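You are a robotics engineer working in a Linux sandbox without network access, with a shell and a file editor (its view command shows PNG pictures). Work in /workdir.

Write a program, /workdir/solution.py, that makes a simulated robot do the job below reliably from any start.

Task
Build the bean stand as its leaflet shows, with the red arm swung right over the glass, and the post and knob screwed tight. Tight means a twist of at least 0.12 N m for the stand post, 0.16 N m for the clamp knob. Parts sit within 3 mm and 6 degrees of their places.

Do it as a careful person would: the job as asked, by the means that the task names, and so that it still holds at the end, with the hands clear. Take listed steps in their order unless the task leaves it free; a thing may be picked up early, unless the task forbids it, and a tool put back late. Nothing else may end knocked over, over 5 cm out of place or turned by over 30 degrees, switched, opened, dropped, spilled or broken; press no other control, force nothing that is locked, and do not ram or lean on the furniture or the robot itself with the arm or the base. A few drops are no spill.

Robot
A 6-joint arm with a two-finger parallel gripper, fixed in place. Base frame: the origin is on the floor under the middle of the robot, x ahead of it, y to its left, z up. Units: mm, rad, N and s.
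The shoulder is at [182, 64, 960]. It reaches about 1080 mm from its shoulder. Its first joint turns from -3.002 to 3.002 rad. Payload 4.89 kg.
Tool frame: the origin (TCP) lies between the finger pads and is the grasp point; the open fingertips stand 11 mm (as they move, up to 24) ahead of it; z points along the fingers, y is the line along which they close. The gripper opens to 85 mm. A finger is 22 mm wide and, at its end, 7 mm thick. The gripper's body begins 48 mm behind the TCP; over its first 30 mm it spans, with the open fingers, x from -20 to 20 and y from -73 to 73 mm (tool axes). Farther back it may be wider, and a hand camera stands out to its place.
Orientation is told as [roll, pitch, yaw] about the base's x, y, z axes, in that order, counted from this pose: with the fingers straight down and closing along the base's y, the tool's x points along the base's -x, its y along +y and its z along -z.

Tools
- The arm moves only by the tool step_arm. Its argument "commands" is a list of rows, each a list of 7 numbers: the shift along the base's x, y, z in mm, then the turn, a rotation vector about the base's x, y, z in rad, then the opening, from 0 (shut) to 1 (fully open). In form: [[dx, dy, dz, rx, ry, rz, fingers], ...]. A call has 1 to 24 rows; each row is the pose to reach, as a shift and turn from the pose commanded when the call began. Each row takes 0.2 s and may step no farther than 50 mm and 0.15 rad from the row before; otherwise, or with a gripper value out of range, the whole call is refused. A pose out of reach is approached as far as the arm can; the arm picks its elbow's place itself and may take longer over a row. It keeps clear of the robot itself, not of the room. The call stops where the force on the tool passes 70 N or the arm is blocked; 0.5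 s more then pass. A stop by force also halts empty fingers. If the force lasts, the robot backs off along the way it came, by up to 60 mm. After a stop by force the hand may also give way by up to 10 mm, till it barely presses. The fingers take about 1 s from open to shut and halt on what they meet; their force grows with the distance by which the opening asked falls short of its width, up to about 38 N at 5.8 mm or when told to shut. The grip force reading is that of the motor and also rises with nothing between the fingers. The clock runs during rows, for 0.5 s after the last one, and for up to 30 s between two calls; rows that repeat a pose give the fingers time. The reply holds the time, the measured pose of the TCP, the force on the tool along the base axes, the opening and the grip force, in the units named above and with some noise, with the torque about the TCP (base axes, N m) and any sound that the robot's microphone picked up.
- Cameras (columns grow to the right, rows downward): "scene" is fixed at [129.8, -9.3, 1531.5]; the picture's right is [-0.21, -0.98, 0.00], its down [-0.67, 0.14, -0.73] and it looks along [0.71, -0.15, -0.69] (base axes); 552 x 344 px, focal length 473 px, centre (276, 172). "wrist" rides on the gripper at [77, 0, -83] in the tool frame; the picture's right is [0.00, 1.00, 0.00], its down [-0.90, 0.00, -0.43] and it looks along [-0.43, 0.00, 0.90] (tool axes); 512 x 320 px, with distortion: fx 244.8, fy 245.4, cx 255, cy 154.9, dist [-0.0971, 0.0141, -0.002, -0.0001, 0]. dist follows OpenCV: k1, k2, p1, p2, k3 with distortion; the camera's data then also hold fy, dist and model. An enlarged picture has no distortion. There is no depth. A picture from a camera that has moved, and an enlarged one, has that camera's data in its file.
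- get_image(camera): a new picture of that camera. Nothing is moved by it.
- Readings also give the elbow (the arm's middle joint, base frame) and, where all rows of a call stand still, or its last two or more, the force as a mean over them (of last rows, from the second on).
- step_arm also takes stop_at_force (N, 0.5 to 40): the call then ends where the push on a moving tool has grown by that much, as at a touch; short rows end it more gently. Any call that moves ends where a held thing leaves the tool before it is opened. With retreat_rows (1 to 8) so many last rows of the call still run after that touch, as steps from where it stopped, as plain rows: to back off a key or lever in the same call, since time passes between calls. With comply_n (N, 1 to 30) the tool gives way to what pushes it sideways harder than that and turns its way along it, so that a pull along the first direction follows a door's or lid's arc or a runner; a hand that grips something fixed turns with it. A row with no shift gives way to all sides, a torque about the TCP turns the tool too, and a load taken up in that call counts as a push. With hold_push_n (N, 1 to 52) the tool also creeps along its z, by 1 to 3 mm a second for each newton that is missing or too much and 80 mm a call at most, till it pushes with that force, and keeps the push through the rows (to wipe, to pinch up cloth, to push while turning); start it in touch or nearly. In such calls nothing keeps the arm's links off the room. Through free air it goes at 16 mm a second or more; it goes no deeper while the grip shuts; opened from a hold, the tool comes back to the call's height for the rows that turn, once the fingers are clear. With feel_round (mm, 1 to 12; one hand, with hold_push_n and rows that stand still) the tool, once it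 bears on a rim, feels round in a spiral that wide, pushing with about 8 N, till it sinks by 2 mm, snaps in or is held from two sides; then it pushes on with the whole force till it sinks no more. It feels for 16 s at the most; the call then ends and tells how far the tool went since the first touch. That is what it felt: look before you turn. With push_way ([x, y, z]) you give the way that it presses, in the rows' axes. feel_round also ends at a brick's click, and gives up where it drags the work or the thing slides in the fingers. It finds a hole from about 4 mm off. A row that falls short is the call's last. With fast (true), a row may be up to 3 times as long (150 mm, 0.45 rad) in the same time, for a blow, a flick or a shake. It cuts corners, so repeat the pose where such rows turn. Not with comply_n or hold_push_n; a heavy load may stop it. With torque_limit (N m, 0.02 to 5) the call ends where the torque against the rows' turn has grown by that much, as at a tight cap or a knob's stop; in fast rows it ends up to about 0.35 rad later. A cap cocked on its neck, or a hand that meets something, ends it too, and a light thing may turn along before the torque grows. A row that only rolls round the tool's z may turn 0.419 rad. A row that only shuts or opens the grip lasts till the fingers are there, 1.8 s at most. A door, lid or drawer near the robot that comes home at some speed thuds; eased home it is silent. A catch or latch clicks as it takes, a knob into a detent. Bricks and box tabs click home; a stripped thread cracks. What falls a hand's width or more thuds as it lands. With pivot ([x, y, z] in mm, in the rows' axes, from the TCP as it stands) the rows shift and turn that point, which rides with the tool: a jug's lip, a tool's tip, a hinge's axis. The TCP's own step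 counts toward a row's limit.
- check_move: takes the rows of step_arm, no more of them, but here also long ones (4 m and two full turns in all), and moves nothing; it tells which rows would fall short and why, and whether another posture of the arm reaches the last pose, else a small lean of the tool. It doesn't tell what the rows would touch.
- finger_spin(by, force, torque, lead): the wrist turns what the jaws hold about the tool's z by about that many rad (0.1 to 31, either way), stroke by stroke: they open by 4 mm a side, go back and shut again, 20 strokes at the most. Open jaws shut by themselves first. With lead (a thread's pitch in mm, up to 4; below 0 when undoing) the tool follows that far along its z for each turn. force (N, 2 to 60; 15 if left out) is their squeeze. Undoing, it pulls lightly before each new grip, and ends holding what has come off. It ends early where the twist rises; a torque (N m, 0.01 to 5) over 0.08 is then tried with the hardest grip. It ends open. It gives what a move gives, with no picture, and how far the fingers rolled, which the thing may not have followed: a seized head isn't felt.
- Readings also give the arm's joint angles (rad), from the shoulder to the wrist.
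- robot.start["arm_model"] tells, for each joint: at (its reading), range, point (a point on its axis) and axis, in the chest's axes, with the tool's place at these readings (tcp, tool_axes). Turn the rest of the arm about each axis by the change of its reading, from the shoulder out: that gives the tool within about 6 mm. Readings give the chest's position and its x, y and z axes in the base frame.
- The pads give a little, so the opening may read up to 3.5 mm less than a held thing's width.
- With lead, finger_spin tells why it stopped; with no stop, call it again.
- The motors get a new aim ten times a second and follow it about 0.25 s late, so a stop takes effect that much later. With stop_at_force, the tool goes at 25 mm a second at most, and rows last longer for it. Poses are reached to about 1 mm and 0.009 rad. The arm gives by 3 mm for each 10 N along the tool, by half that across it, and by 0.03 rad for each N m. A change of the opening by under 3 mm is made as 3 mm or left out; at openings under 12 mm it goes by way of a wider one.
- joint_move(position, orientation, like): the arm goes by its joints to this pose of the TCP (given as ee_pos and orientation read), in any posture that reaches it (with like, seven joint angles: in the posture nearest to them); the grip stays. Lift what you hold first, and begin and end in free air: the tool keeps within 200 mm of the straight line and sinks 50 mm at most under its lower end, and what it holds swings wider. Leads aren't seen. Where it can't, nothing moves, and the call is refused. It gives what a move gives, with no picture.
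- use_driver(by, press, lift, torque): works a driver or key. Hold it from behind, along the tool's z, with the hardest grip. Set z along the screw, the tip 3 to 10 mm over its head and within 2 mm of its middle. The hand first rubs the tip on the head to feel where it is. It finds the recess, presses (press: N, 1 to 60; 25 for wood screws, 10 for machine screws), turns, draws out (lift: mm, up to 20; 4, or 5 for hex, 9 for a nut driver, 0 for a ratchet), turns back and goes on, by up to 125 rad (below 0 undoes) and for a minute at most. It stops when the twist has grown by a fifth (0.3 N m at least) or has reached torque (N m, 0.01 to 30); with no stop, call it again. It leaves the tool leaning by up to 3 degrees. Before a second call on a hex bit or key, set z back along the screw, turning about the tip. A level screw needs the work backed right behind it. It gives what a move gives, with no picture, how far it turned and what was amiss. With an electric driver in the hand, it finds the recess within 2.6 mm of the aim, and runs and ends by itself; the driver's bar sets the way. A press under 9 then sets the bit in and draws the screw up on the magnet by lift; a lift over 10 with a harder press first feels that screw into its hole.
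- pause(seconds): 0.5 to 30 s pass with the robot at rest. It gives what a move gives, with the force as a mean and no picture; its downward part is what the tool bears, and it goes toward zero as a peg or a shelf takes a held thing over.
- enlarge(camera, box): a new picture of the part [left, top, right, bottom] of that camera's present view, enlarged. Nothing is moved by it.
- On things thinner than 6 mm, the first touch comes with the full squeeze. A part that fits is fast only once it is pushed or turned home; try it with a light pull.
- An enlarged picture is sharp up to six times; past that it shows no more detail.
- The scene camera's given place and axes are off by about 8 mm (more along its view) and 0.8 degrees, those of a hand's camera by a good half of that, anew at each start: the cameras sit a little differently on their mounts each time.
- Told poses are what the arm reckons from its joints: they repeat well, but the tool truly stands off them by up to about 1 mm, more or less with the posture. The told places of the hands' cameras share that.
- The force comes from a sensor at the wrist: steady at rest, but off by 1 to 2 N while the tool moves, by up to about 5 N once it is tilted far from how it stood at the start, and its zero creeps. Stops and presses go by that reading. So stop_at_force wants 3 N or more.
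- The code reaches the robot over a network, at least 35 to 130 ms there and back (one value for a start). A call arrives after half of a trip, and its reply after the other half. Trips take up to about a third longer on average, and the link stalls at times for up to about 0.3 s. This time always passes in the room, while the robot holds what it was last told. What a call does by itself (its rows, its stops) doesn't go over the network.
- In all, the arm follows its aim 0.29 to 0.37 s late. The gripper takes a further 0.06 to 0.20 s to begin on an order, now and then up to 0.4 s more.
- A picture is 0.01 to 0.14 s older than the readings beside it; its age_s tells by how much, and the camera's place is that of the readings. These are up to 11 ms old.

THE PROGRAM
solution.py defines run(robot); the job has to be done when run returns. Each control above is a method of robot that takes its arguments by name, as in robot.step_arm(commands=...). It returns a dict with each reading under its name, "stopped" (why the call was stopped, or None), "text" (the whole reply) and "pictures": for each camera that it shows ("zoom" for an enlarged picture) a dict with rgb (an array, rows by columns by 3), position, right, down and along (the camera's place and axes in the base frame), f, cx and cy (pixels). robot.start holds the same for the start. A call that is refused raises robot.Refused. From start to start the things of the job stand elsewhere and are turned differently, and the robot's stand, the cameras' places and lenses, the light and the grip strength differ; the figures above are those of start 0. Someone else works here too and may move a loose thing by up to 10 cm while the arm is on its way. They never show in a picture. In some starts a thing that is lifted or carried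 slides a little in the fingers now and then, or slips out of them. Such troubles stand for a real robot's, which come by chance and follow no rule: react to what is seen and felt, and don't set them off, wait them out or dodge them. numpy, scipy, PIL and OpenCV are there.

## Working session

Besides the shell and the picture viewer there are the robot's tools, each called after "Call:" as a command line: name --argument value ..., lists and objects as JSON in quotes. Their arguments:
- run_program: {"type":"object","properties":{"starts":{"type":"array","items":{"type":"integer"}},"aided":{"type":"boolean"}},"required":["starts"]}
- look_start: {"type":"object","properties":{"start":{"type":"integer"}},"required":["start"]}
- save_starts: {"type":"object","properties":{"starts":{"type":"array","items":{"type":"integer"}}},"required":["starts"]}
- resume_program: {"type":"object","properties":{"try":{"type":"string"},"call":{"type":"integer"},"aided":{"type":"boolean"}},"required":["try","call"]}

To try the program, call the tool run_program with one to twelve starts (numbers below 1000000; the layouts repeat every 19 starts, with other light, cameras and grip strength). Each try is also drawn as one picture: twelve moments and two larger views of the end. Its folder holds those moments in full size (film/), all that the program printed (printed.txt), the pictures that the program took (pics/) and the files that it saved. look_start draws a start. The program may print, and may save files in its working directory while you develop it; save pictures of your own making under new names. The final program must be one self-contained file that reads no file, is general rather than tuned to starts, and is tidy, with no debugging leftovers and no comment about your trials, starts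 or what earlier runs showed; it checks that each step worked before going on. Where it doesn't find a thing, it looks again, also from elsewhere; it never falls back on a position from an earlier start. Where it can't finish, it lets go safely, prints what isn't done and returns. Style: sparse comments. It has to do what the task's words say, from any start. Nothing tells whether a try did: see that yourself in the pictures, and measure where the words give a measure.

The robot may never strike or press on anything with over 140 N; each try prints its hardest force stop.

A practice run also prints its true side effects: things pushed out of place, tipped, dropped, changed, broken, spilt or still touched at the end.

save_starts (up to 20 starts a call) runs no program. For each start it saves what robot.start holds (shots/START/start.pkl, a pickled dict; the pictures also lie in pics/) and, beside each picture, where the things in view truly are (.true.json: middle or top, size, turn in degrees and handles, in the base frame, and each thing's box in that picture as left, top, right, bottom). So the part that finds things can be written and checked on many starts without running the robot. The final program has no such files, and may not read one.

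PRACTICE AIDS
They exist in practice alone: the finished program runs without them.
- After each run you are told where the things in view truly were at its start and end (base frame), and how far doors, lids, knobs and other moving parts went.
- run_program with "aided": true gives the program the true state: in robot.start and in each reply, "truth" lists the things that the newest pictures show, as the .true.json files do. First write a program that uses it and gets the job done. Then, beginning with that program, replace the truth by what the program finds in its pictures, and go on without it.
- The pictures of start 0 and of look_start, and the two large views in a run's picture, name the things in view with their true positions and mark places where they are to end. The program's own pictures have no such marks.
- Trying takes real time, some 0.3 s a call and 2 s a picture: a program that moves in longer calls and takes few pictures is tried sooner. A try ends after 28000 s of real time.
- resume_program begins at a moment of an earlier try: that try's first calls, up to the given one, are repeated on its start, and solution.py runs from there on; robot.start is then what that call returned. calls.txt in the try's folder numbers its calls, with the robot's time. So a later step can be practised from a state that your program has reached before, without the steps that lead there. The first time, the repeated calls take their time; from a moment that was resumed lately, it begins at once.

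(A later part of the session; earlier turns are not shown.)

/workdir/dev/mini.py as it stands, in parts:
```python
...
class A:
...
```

View /workdir/v/a.png

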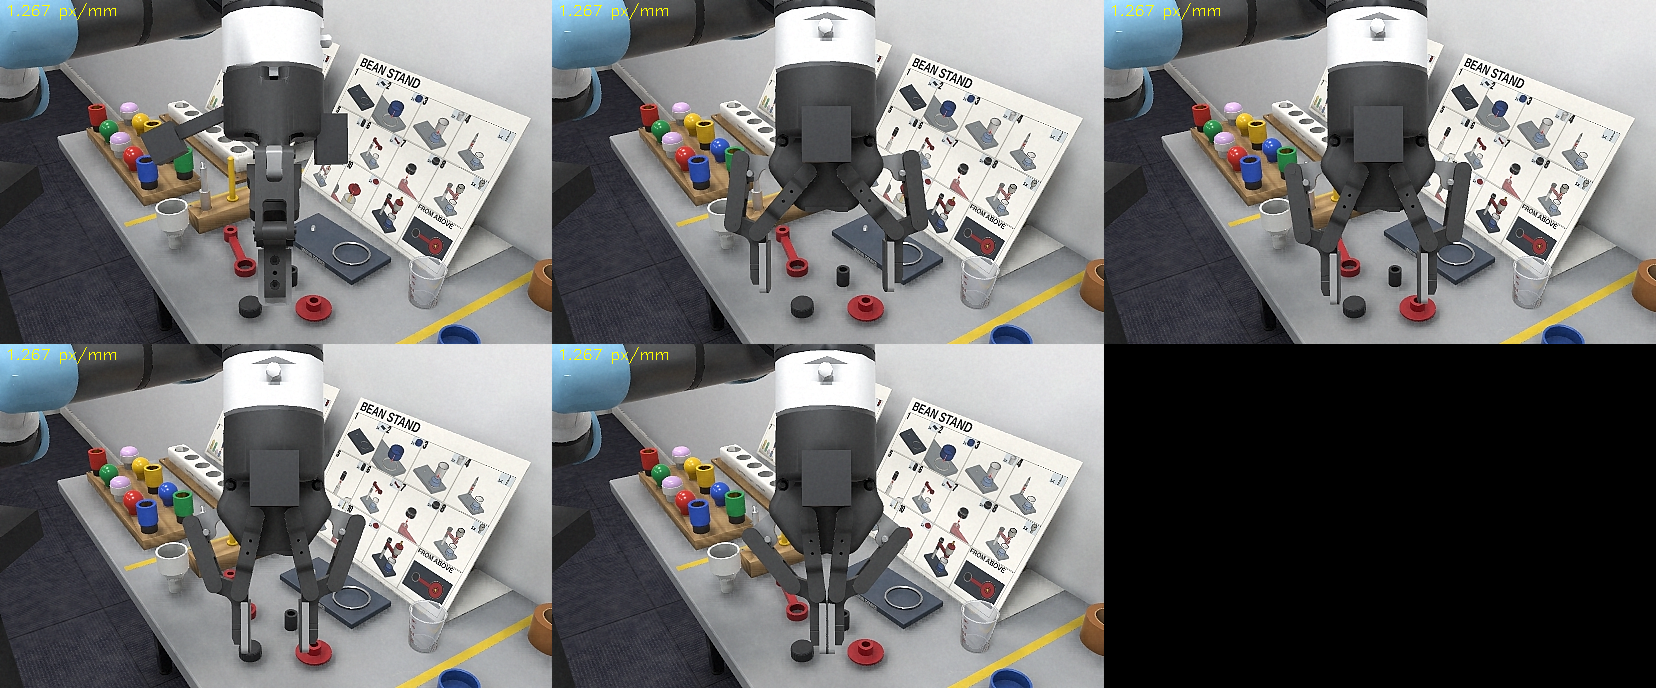

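View /workdir/v/b.png

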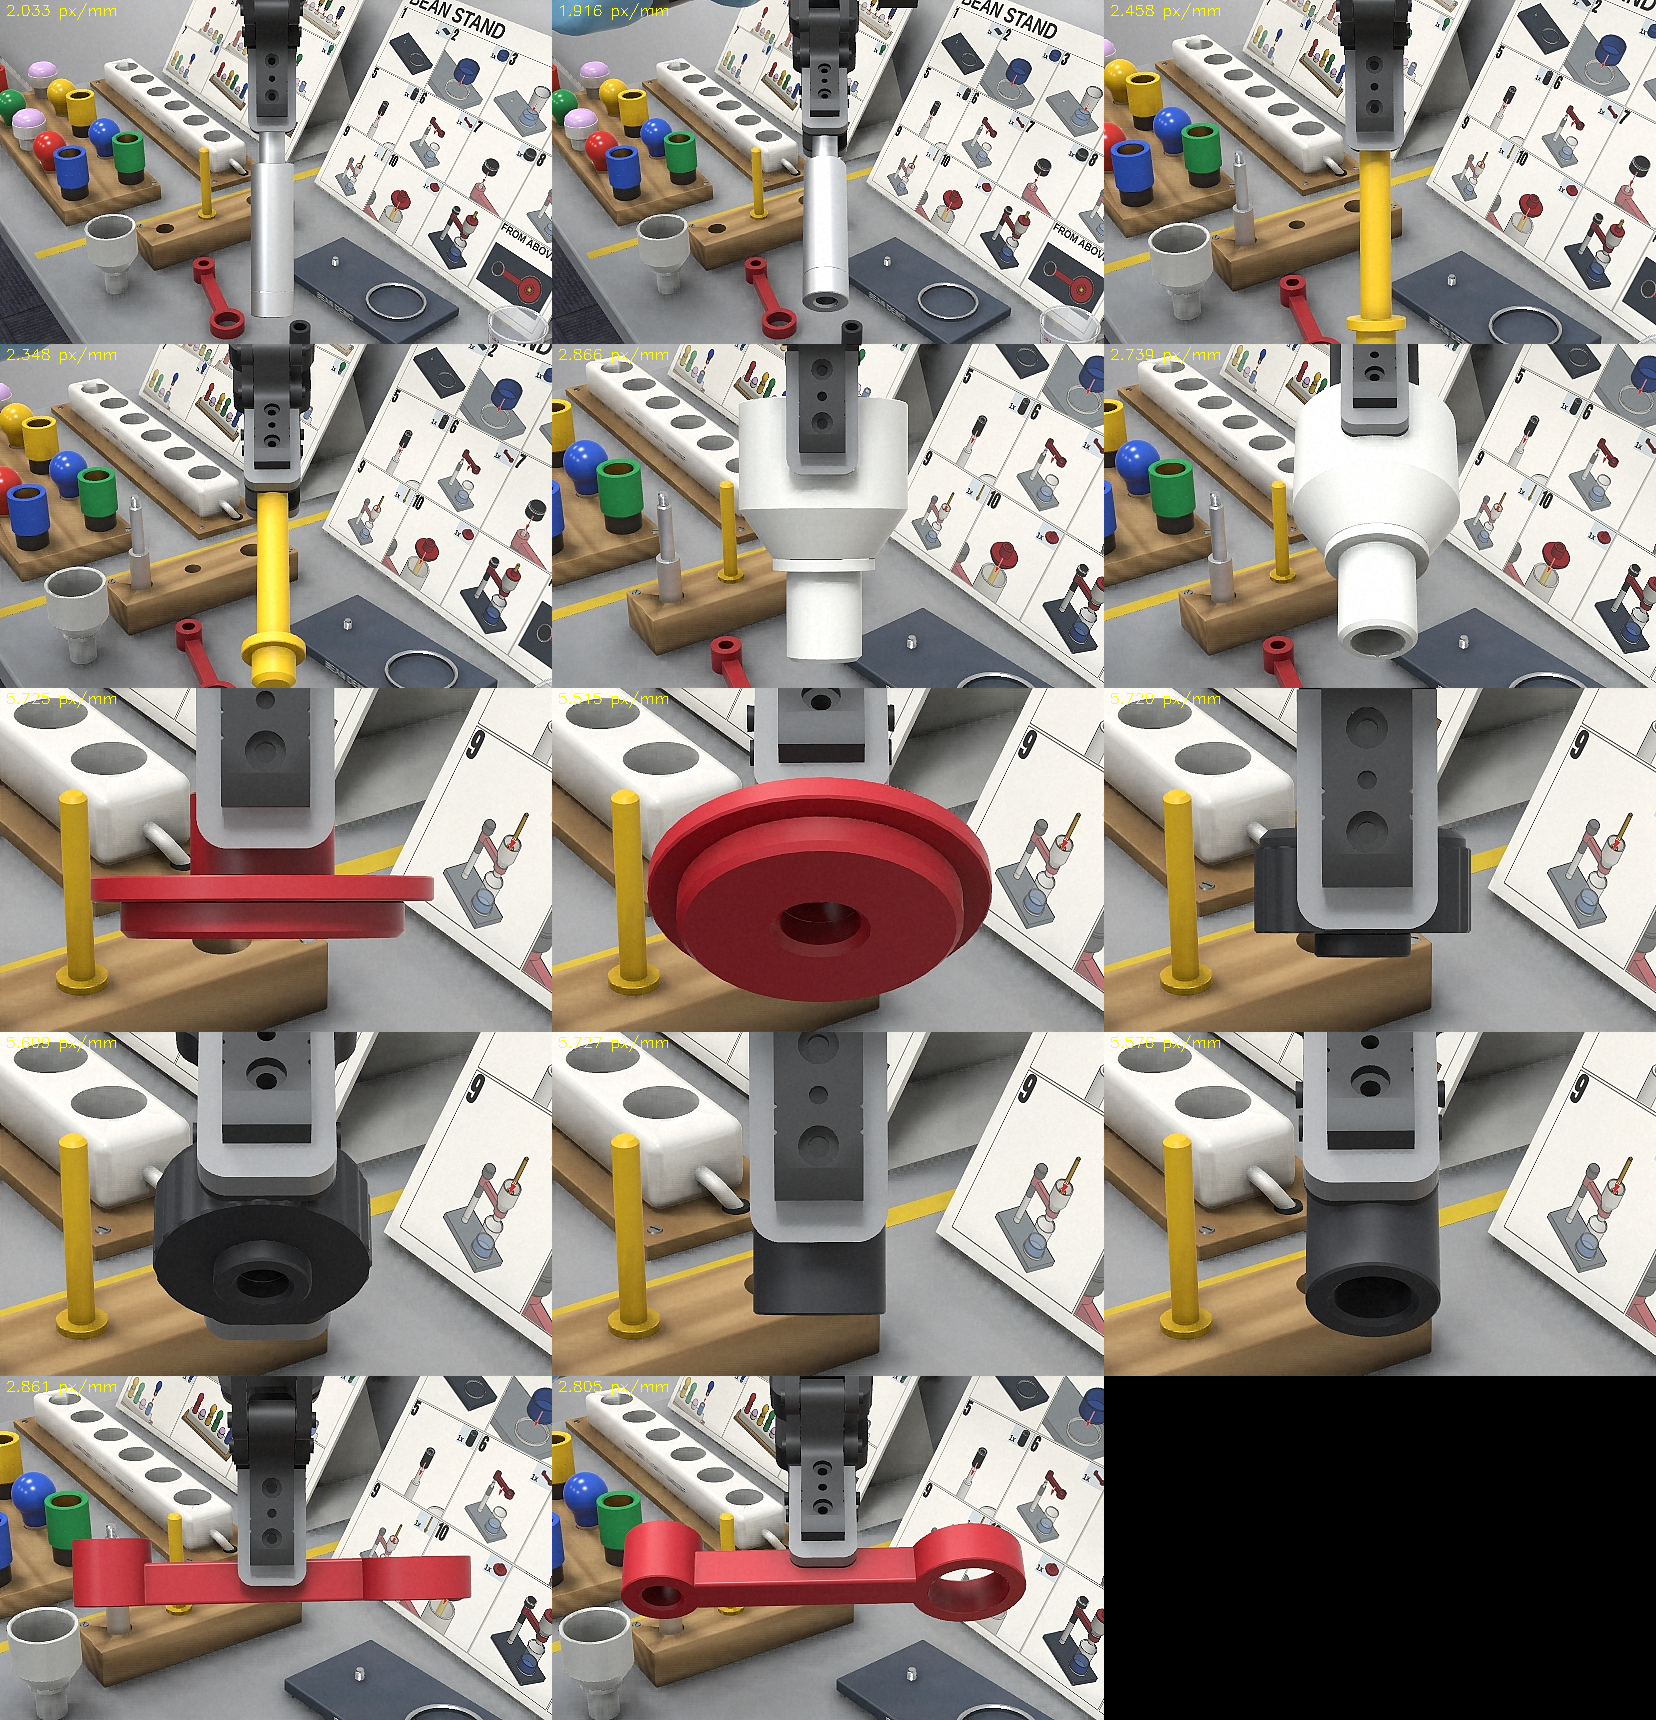

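View /workdir/v/c.png

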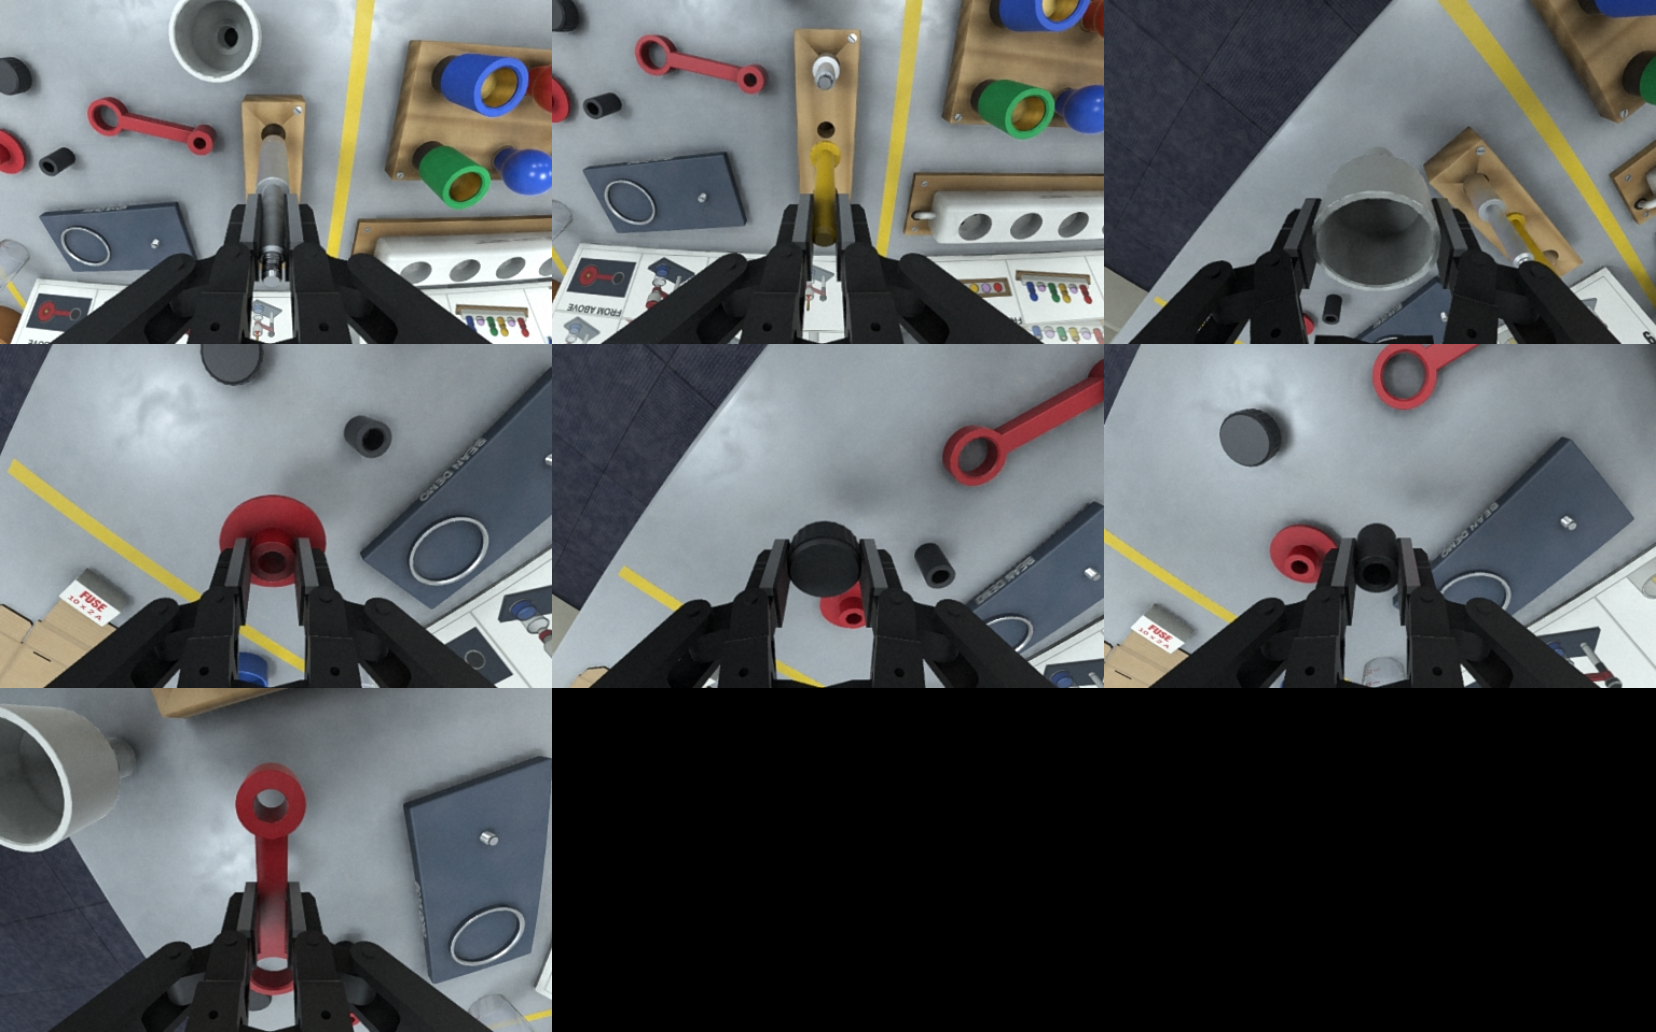

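```bash
cd /workdir; cat > dev/grid.py <<'E'
import cv2,numpy as np,pickle,sys
o,T=pickle.load(open('runs/006_start4/views.pkl','rb'))
def rect(key,x0,x1,z0,z1,s,step,axis=0):
    c,p,R=o[key]; A=np.array([c['right'],c['down'],c['along']])
    X,Z=np.meshgrid(np.arange(x0,x1,1/s),np.arange(z0,z1,1/s))
    P=np.array(p)+X[...,None]*R[:,axis]+Z[...,None]*R[:,2]
    q=(P-c['position'])@A.T
    im=cv2.remap(c['rgb'],(c['cx']+c['f']*q[...,0]/q[...,2]).astype('f4'),(c['cy']+c['f']*q[...,1]/q[...,2]).astype('f4'),cv2.INTER_CUBIC)
    im=(255*(im/255.)**0.6).astype('u1')
    for x in range(x0,x1,step): cv2.line(im,(int((x-x0)*s),0),(int((x-x0)*s),2000),(0,255,255),1); cv2.putText(im,str(x),(int((x-x0)*s),12),0,.4,(255,0,0),1)
    for z in range(z0,z1,step): cv2.line(im,(0,int((z-z0)*s)),(2000,int((z-z0)*s)),(0,255,255),1); cv2.putText(im,str(z),(0,int((z-z0)*s)),0,.4,(255,0,0),1)
    return im
cv2.imwrite('v/a.png',np.hstack([rect(('grip',0),-80,140,-200,40,3,20),rect(('grip',3),-100,100,-200,40,3,20,1)])[...,::-1])
E
python3 dev/grid.py
```

```text
(no output)
```

View /workdir/v/a.png

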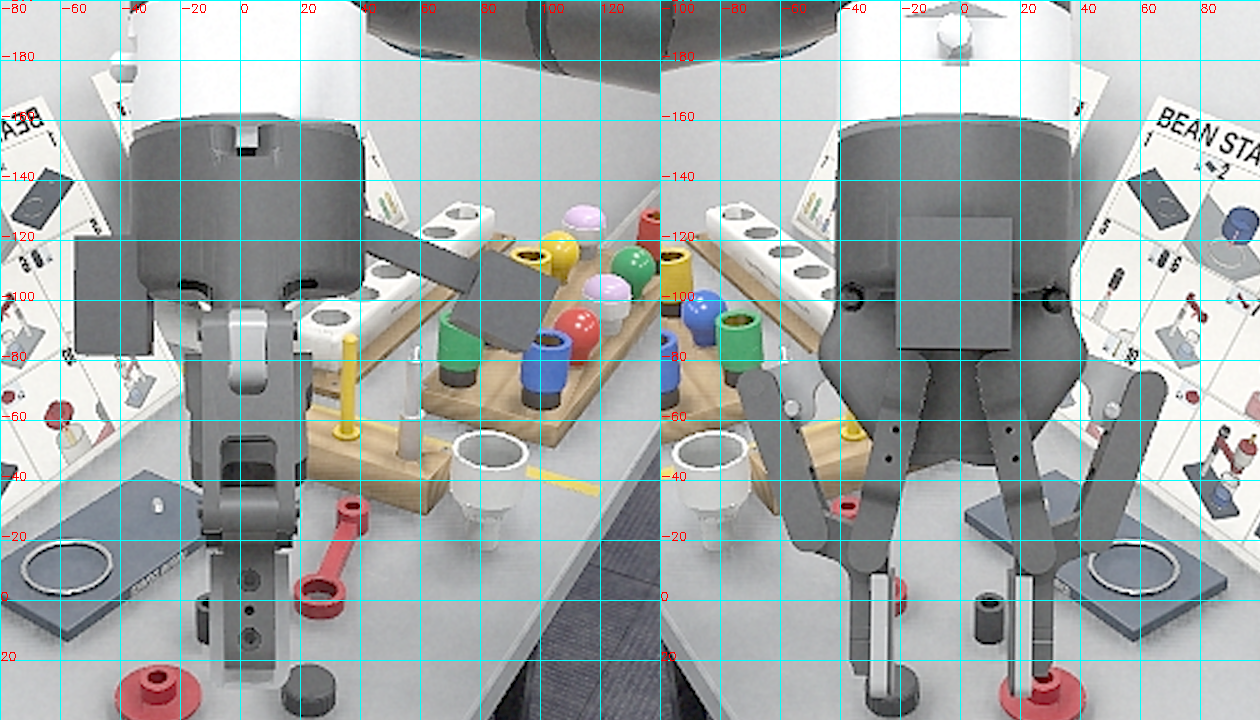

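```bash
cd /workdir; cat > dev/grid.py <<'E'
import cv2,numpy as np,pickle,sys
o,T=pickle.load(open('runs/006_start4/views.pkl','rb'))
def rect(key,zoff,x0,x1,z0,z1,s,step,axis=0,k=1.033):
    c,p,R=o[key]; A=np.array([c['right'],c['down'],c['along']])
    X,Z=np.meshgrid(np.arange(x0,x1,1/s),np.arange(z0,z1,1/s))
    P=np.array(p)+(X[...,None]*k+2)*R[:,axis]+((Z[...,None]+zoff)*k+6)*R[:,2]
    q=(P-c['position'])@A.T
    im=cv2.remap(c['rgb'],(c['cx']+c['f']*q[...,0]/q[...,2]).astype('f4'),(c['cy']+c['f']*q[...,1]/q[...,2]).astype('f4'),cv2.INTER_CUBIC)
    for x in range(x0,x1,step): cv2.line(im,(int((x-x0)*s),0),(int((x-x0)*s),2000),(0,200,255),1); cv2.putText(im,str(x),(int((x-x0)*s),12),0,.4,(255,0,255),1)
    for z in range(z0,z1,step): cv2.line(im,(0,int((z-z0)*s)),(2000,int((z-z0)*s)),(0,200,255),1); cv2.putText(im,str(-z),(0,int((z-z0)*s)),0,.4,(255,0,255),1)
    return im
a=np.hstack([rect(('stand post',0),110,-20,20,-100,10,7,10),rect(('stopper rod',0),105,-20,20,-100,10,7,10),rect(('bean hopper',0),80.7,-40,40,-100,10,7,10)])
b=rect(('swing arm',0),27.7,-80,80,-30,10,7,10)
cv2.imwrite('v/a.png',np.vstack([a,b])[...,::-1])
E
python3 dev/grid.py
```

```text
(no output)
```

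View /workdir/v/a.png

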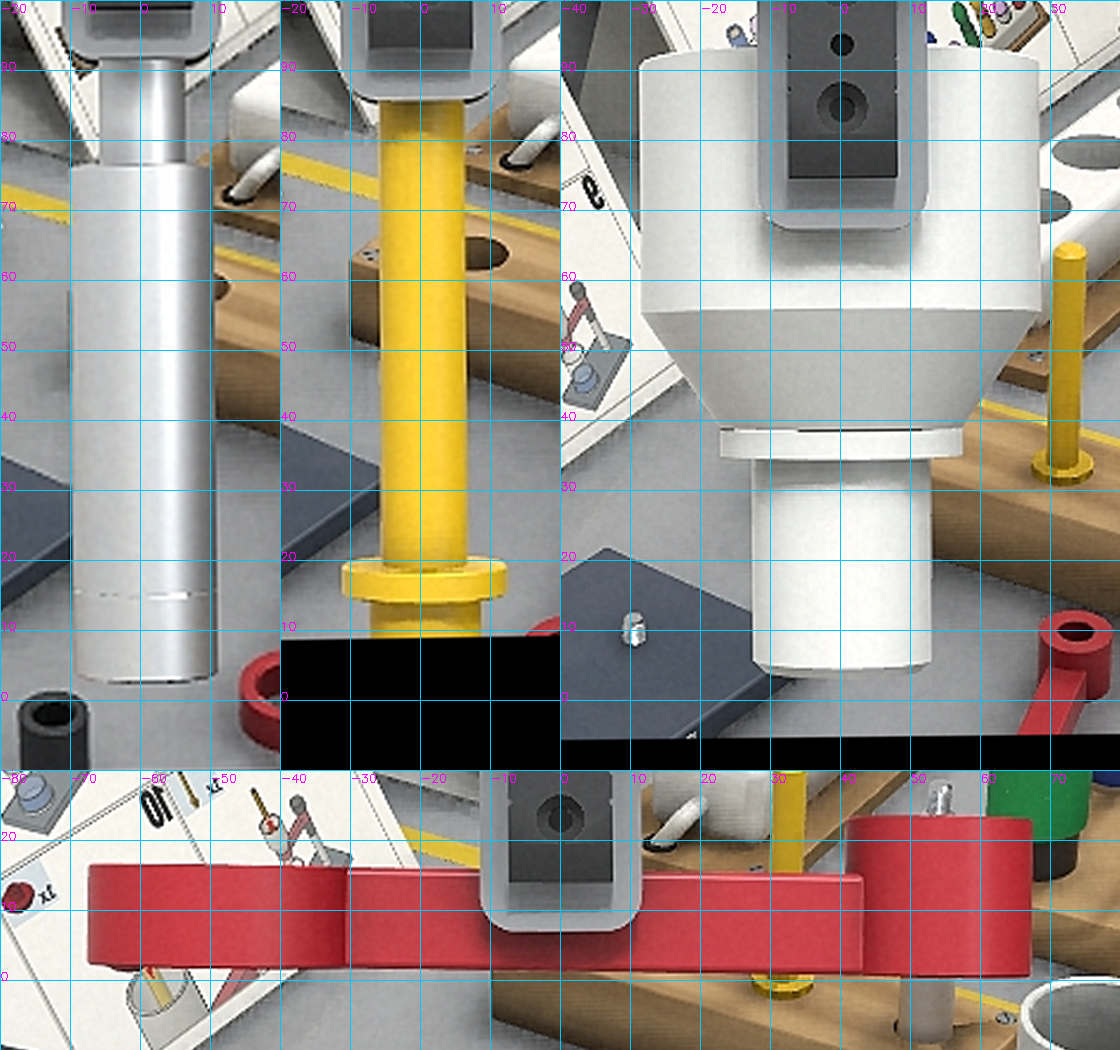

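```bash
cd /workdir; cat > dev/p1_head.py <<'E'
"""Builds the bean stand: cradle, glass, post, sleeve, arm, knob, hopper, rod and cover."""
from dataclasses import dataclass, field

import cv2
import numpy as np
from scipy import ndimage
from scipy.optimize import least_squares
from scipy.spatial import cKDTree
from scipy.spatial.transform import Rotation

UP = np.array([0.0, 0.0, 1.0])
FINGERS_DOWN = np.diag([-1.0, 1.0, -1.0])
FULL_OPENING = 85.0
BENCH_GUESS = 730.0

# The wrist camera on its mount: place, and the picture's right, down and along, in tool axes.
LENS_AT = np.array([77.0, 0.0, -84.0])
LENS_AXES = np.array([[0.0, 1.0, 0.0], [-0.9028, 0.0, -0.43], [-0.43, 0.0, 0.9028]])


class Trouble(Exception):
    """A step did not work out."""


def spin(rotvec):
    return Rotation.from_rotvec(rotvec).as_matrix()


def unit(v):
    return v / np.maximum(np.linalg.norm(v, axis=-1, keepdims=True), 1e-9)


def heading(angle):
    return np.array([np.cos(angle), np.sin(angle), 0.0])


def wrap(angle):
    return (angle + np.pi) % (2 * np.pi) - np.pi


def apart(a, b):
    """Horizontal distance."""
    return np.linalg.norm(np.asarray(a)[..., :2] - np.asarray(b)[..., :2], axis=-1)


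def circle(radius, height=0.0, count=24):
    angle = (np.arange(count) + 0.5) * 2 * np.pi / count
    return np.stack([radius * np.cos(angle), radius * np.sin(angle), np.full(count, height)], -1)


@dataclass
class Frame:
    """A place and three axes (columns)."""
    at: np.ndarray
    axes: np.ndarray = field(default_factory=lambda: np.eye(3))

    def outer(self, points):
        return np.asarray(points) @ self.axes.T + self.at

    def inner(self, points):
        return (np.asarray(points) - self.at) @ self.axes

    def __matmul__(self, other):
        return Frame(self.outer(other.at), self.axes @ other.axes)

    def inverse(self):
        return Frame(-self.at @ self.axes, self.axes.T)

    @property
    def yaw(self):
        return np.arctan2(self.axes[1, 0], self.axes[0, 0])


def upright(at, yaw=0.0):
    return Frame(np.array(at, float), spin(UP * yaw))


def tool_frame(pose):
    """A pose is x, y, z, yaw and the tilt about the line along which the fingers close."""
    return Frame(np.array(pose[:3], float), spin(UP * pose[3]) @ spin([0, pose[4], 0]) @ FINGERS_DOWN)


def tip_reach(opening):
    """How far the fingertips stand ahead of the TCP."""
    return np.sqrt(57.0 ** 2 - (opening / 2 - 5.5) ** 2) - 32.4

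E
cat dev/p1_head.py > solution.py; cat >> solution.py <<'E'
import pickle,time
class M:
    def __init__(s,robot):
        s.r=robot; s.last=robot.start; s.pose=np.array([*robot.start['ee_pos'],0,0.]); s.g=1.0; s.T={}; s.upd(robot.start)
    def upd(s,r):
        for x in r.get('truth') or []: s.T[x['name']]=x
    def go(s,pose):
        pose=np.array(pose,float); d=pose-s.pose
        n=int(max(1,np.ceil(np.linalg.norm(d[:3])/48),np.ceil(np.hypot(*d[3:])/0.125)))
        way=[s.pose+d*(i+1)/n for i in range(n)]+[pose]
        while way:
            c,way=way[:20],way[20:]; F=tool_frame(s.pose)
            rows=[[*map(float,q[:3]-F.at),*map(float,Rotation.from_matrix(tool_frame(q).axes@F.axes.T).as_rotvec()),s.g] for q in c]
            s.last=s.r.step_arm(commands=rows); s.pose=c[-1]
            if s.last['stopped'] or 'short' in s.last['text']: print('PROBLEM',pose,s.last['text'])
    def wide(s):
        r=s.r.get_image(camera='wrist'); s.upd(r); return r['pictures']['wrist']
    def zoom(s,P,half):
        q=LENS_AXES@(tool_frame(s.pose).inner(P)-LENS_AT)
        x,y=q[:2]/q[2]; r2=x*x+y*y; k=1-0.0971*r2+0.0141*r2*r2
        u,v=255+245*x*k,155+245*y*k; h=max(half*245/q[2],26)
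        try: r=s.r.enlarge(camera='wrist',box=[int(u-h*1.6),int(v-h),int(u+h*1.6),int(v+h)])
        except s.r.Refused as e: print('refused',u,v,h,e); return None
        s.upd(r); return r['pictures']['zoom']
def run(robot):
    m=M(robot); out={'survey':[],'cal':[]}
    m.go([*m.pose[:2],1080,0,0])
    for i,(r,t) in enumerate([(470,0),(630,0),(780,-0.1)]):
        for az in [-0.22,0.12,0.46][::1-2*(i%2)]:
            m.go([60+r*np.cos(az),r*np.sin(az),1080,az,t]); out['survey'].append(m.wide())
    out['T']=dict(m.T)
    names=['hopper cover','glass cradle','clamp knob','swing arm','spacer sleeve','bean hopper','measuring glass','stand post','stopper rod','stand base']
    if robot.start['ee_pos'][0] in (431.5,545.1,560.5):
        C=np.array([730,-10,730.])
        for yaw,tilt,z,dx,dy in [(0,0,1000,-130,0),(1.4,0,1000,0,-130),(2.7,0,1000,110,-70),(-1.4,0,1000,0,110),(0,0.44,1000,20,0),(0,-0.3,950,-230,0)]:
            m.go([C[0]+dx,C[1]+dy,z,yaw,tilt]); v={'wide':m.wide()}
            for n in names:
                P=np.array(m.T[n]['centre']); q=LENS_AXES@(tool_frame(m.pose).inner(P)-LENS_AT); u,w=255+245*q[0]/q[2],155+245*q[1]/q[2]
                if 50<u<460 and 30<w<(165 if abs(u-255)>55 else 270):
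                    v[n]=m.zoom(P,{'stand base':75,'swing arm':62,'stand post':65,'stopper rod':60,'bean hopper':55,'measuring glass':50}.get(n,38))
            out['cal'].append(v)
    out['T2']=dict(m.T)
    pickle.dump(out,open('data.pkl','wb'))
E
```

```text
(no output)
```

Call:
run_program --starts '[4,5,8]' --aided true

```text
start 4: the program ran to its end; ended at 45 s after 70 calls; force stops 0; side effects: none; picture: runs/007_start4/film.png
truly, at the start (base frame, mm): stand base middle [791.0, 67.0, 741.0], turned -38.0 degrees; glass cradle middle [999.0, -140.0, 742.0], turned 173.0 degrees; measuring glass middle [951.0, -38.0, 763.0], turned -58.0 degrees; spacer sleeve middle [734.0, -44.0, 745.0], turned -5.0 degrees; swing arm middle [626.0, 12.0, 741.0], turned -59.0 degrees; bean hopper middle [506.0, 15.0, 772.0], turned 123.0 degrees; stopper rod middle [578.0, 140.0, 806.0], turned -45.0 degrees; hopper cover middle [783.0, -104.0, 742.0], turned 111.0 degrees; stand post middle [537.0, 99.0, 800.0], turned -45.0 degrees; clamp knob middle [687.0, -127.0, 741.0], turned -26.0 degrees; blue bulb adapter middle [387.0, 172.0, 777.0], turned -45.0 degrees; green bulb adapter middle [443.0, 228.0, 777.0], turned -45.0 degrees; red bulb middle [326.0, 233.0, 772.0], turned -45.0 degrees; blue bulb middle [383.0, 289.0, 772.0], turned -45.0 degrees; dome night light middle [265.0, 293.0, 773.0], turned -45.0 degrees
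truly, at the end (base frame, mm): stand base middle [791.0, 67.0, 741.0], turned -38.0 degrees; glass cradle middle [999.0, -140.0, 742.0], turned 173.0 degrees; measuring glass middle [951.0, -38.0, 763.0], turned -58.0 degrees; spacer sleeve middle [734.0, -44.0, 745.0], turned -5.0 degrees; swing arm middle [626.0, 12.0, 741.0], turned -59.0 degrees; bean hopper middle [506.0, 15.0, 772.0], turned 123.0 degrees; stopper rod middle [578.0, 140.0, 806.0], turned -45.0 degrees; hopper cover middle [783.0, -104.0, 742.0], turned 111.0 degrees; stand post middle [537.0, 99.0, 800.0], turned -45.0 degrees; clamp knob middle [687.0, -127.0, 741.0], turned -26.0 degrees; blue bulb adapter middle [387.0, 172.0, 777.0], turned -45.0 degrees; green bulb adapter middle [443.0, 228.0, 777.0], turned -45.0 degrees; red bulb middle [326.0, 233.0, 772.0], turned -45.0 degrees; blue bulb middle [383.0, 289.0, 772.0], turned -45.0 degrees; dome night light middle [265.0, 293.0, 773.0], turned -45.0 degrees; yellow bulb adapter middle [322.0, 350.0, 777.0], turned -45.0 degrees
truly, parts that move: brown mailer left inner wall turns from 90 (shut) to 0 (open) degrees: 0 at the start, 0 to 0 on the way, 0 at the end; brown mailer left wall top turns from 90 (shut) to 0 (open) degrees: 0 at the start, 0 to 0 on the way, 0 at the end; brown mailer left outer wall turns from 90 (shut) to 0 (open) degrees: -0 at the start, -0 to -0 on the way, -0 at the end; brown mailer left back ear turns from 90 (shut) to 0 (open) degrees: 0 at the start, 0 to 0 on the way, 0 at the end; brown mailer left front ear turns from 90 (shut) to 0 (open) degrees: -0 at the start, -0 to -0 on the way, -0 at the end
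refused 353.5137141813028 56.051740921647905 60.686271222093836 -4 is not a number from 0 to 320
refused 184.4646213936906 36.98133410910775 42.61226510768262 -5 is not a number from 0 to 320
refused 124.25073430208849 55.390389846457865 57.415233630951604 -2 is not a number from 0 to 320
refused 371.5586728569779 46.62207411312892 48.64919063696767 -2 is not a number from 0 to 320

start 5: the program ran to its end; ended at 45 s after 75 calls; force stops 0; side effects: none; picture: runs/007_start5/film.png
truly, at the start (base frame, mm): stand base middle [843.0, 71.0, 741.0], turned -45.0 degrees; glass cradle middle [853.0, -135.0, 742.0], turned 78.0 degrees; measuring glass middle [923.0, -64.0, 763.0], turned 12.0 degrees; spacer sleeve middle [690.0, 62.0, 745.0], turned -139.0 degrees; swing arm middle [761.0, -46.0, 741.0], turned 158.0 degrees; bean hopper middle [613.0, 197.0, 772.0], turned 104.0 degrees; stopper rod middle [649.0, 140.0, 806.0], turned -45.0 degrees; hopper cover middle [697.0, -142.0, 742.0], turned -74.0 degrees; stand post middle [608.0, 99.0, 800.0], turned -45.0 degrees; clamp knob middle [631.0, -2.0, 741.0], turned 69.0 degrees; blue bulb adapter middle [458.0, 172.0, 777.0], turned -45.0 degrees; green bulb adapter middle [514.0, 228.0, 777.0], turned -45.0 degrees; red bulb middle [397.0, 233.0, 772.0], turned -45.0 degrees; blue bulb middle [453.0, 289.0, 772.0], turned -45.0 degrees; yellow bulb adapter middle [392.0, 350.0, 777.0], turned -45.0 degrees
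truly, at the end (base frame, mm): stand base middle [843.0, 71.0, 741.0], turned -45.0 degrees; glass cradle middle [853.0, -135.0, 742.0], turned 78.0 degrees; measuring glass middle [923.0, -64.0, 763.0], turned 12.0 degrees; spacer sleeve middle [690.0, 62.0, 745.0], turned -139.0 degrees; swing arm middle [761.0, -46.0, 741.0], turned 158.0 degrees; bean hopper middle [613.0, 197.0, 772.0], turned 104.0 degrees; stopper rod middle [649.0, 140.0, 806.0], turned -45.0 degrees; hopper cover middle [697.0, -142.0, 742.0], turned -74.0 degrees; stand post middle [608.0, 99.0, 800.0], turned -45.0 degrees; clamp knob middle [631.0, -2.0, 741.0], turned 69.0 degrees; blue bulb adapter middle [458.0, 172.0, 777.0], turned -45.0 degrees; green bulb adapter middle [514.0, 228.0, 777.0], turned -45.0 degrees
truly, parts that move: brown mailer left inner wall turns from 90 (shut) to 0 (open) degrees: 0 at the start, 0 to 0 on the way, 0 at the end; brown mailer left wall top turns from 90 (shut) to 0 (open) degrees: 0 at the start, 0 to 0 on the way, 0 at the end; brown mailer left outer wall turns from 90 (shut) to 0 (open) degrees: -0 at the start, -0 to -0 on the way, -0 at the end

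start 8: the program ran to its end; ended at 43 s after 64 calls; force stops 0; side effects: none; picture: runs/007_start8/film.png
truly, at the start (base frame, mm): stand base middle [752.0, 150.0, 741.0], turned -53.0 degrees; glass cradle middle [970.0, -49.0, 742.0], turned -31.0 degrees; measuring glass middle [871.0, -65.0, 763.0], turned 133.0 degrees; spacer sleeve middle [566.0, 107.0, 745.0], turned -89.0 degrees; swing arm middle [712.0, 7.0, 741.0], turned -73.0 degrees; bean hopper middle [535.0, 262.0, 772.0], turned 5.0 degrees; stopper rod middle [578.0, 211.0, 806.0], turned -45.0 degrees; hopper cover middle [674.0, -107.0, 742.0], turned -171.0 degrees; stand post middle [537.0, 170.0, 800.0], turned -45.0 degrees; clamp knob middle [608.0, -28.0, 741.0], turned -172.0 degrees; blue bulb adapter middle [387.0, 243.0, 777.0], turned -45.0 degrees; green bulb adapter middle [443.0, 299.0, 777.0], turned -45.0 degrees
truly, at the end (base frame, mm): stand base middle [752.0, 150.0, 741.0], turned -53.0 degrees; glass cradle middle [970.0, -49.0, 742.0], turned -31.0 degrees; measuring glass middle [871.0, -65.0, 763.0], turned 133.0 degrees; spacer sleeve middle [566.0, 107.0, 745.0], turned -89.0 degrees; swing arm middle [712.0, 7.0, 741.0], turned -73.0 degrees; bean hopper middle [535.0, 262.0, 772.0], turned 5.0 degrees; stopper rod middle [578.0, 211.0, 806.0], turned -45.0 degrees; hopper cover middle [674.0, -107.0, 742.0], turned -171.0 degrees; stand post middle [537.0, 170.0, 800.0], turned -45.0 degrees; clamp knob middle [608.0, -28.0, 741.0], turned -172.0 degrees; blue bulb adapter middle [387.0, 243.0, 777.0], turned -45.0 degrees; green bulb adapter middle [443.0, 299.0, 777.0], turned -45.0 degrees; red bulb middle [326.0, 303.0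, 772.0], turned -45.0 degrees; blue bulb middle [383.0, 360.0, 772.0], turned -45.0 degrees
truly, parts that move: brown mailer left inner wall turns from 90 (shut) to 0 (open) degrees: 0 at the start, 0 to 0 on the way, 0 at the end; brown mailer left wall top turns from 90 (shut) to 0 (open) degrees: 0 at the start, 0 to 0 on the way, 0 at the end; brown mailer left outer wall turns from 90 (shut) to 0 (open) degrees: -0 at the start, -0 to -0 on the way, -0 at the end; brown mailer left front ear turns from 90 (shut) to 0 (open) degrees: -0 at the start, -0 to -0 on the way, -0 at the end; brown mailer left back ear turns from 90 (shut) to 0 (open) degrees: 0 at the start, 0 to 0 on the way, 0 at the end
refused 413.5206663618461 58.583503500955516 60.686271222093836 -2 is not a number from 0 to 320
refused 439.93094584533924 96.51998153236482 53.52687486072089 525 is not a number from 0 to 512
refused 426.3189911456397 115.94593387592809 65.17913451701389 530 is not a number from 0 to 512
refused 445.1923614595004 149.13425359080196 54.913151493380575 533 is not a number from 0 to 512
```

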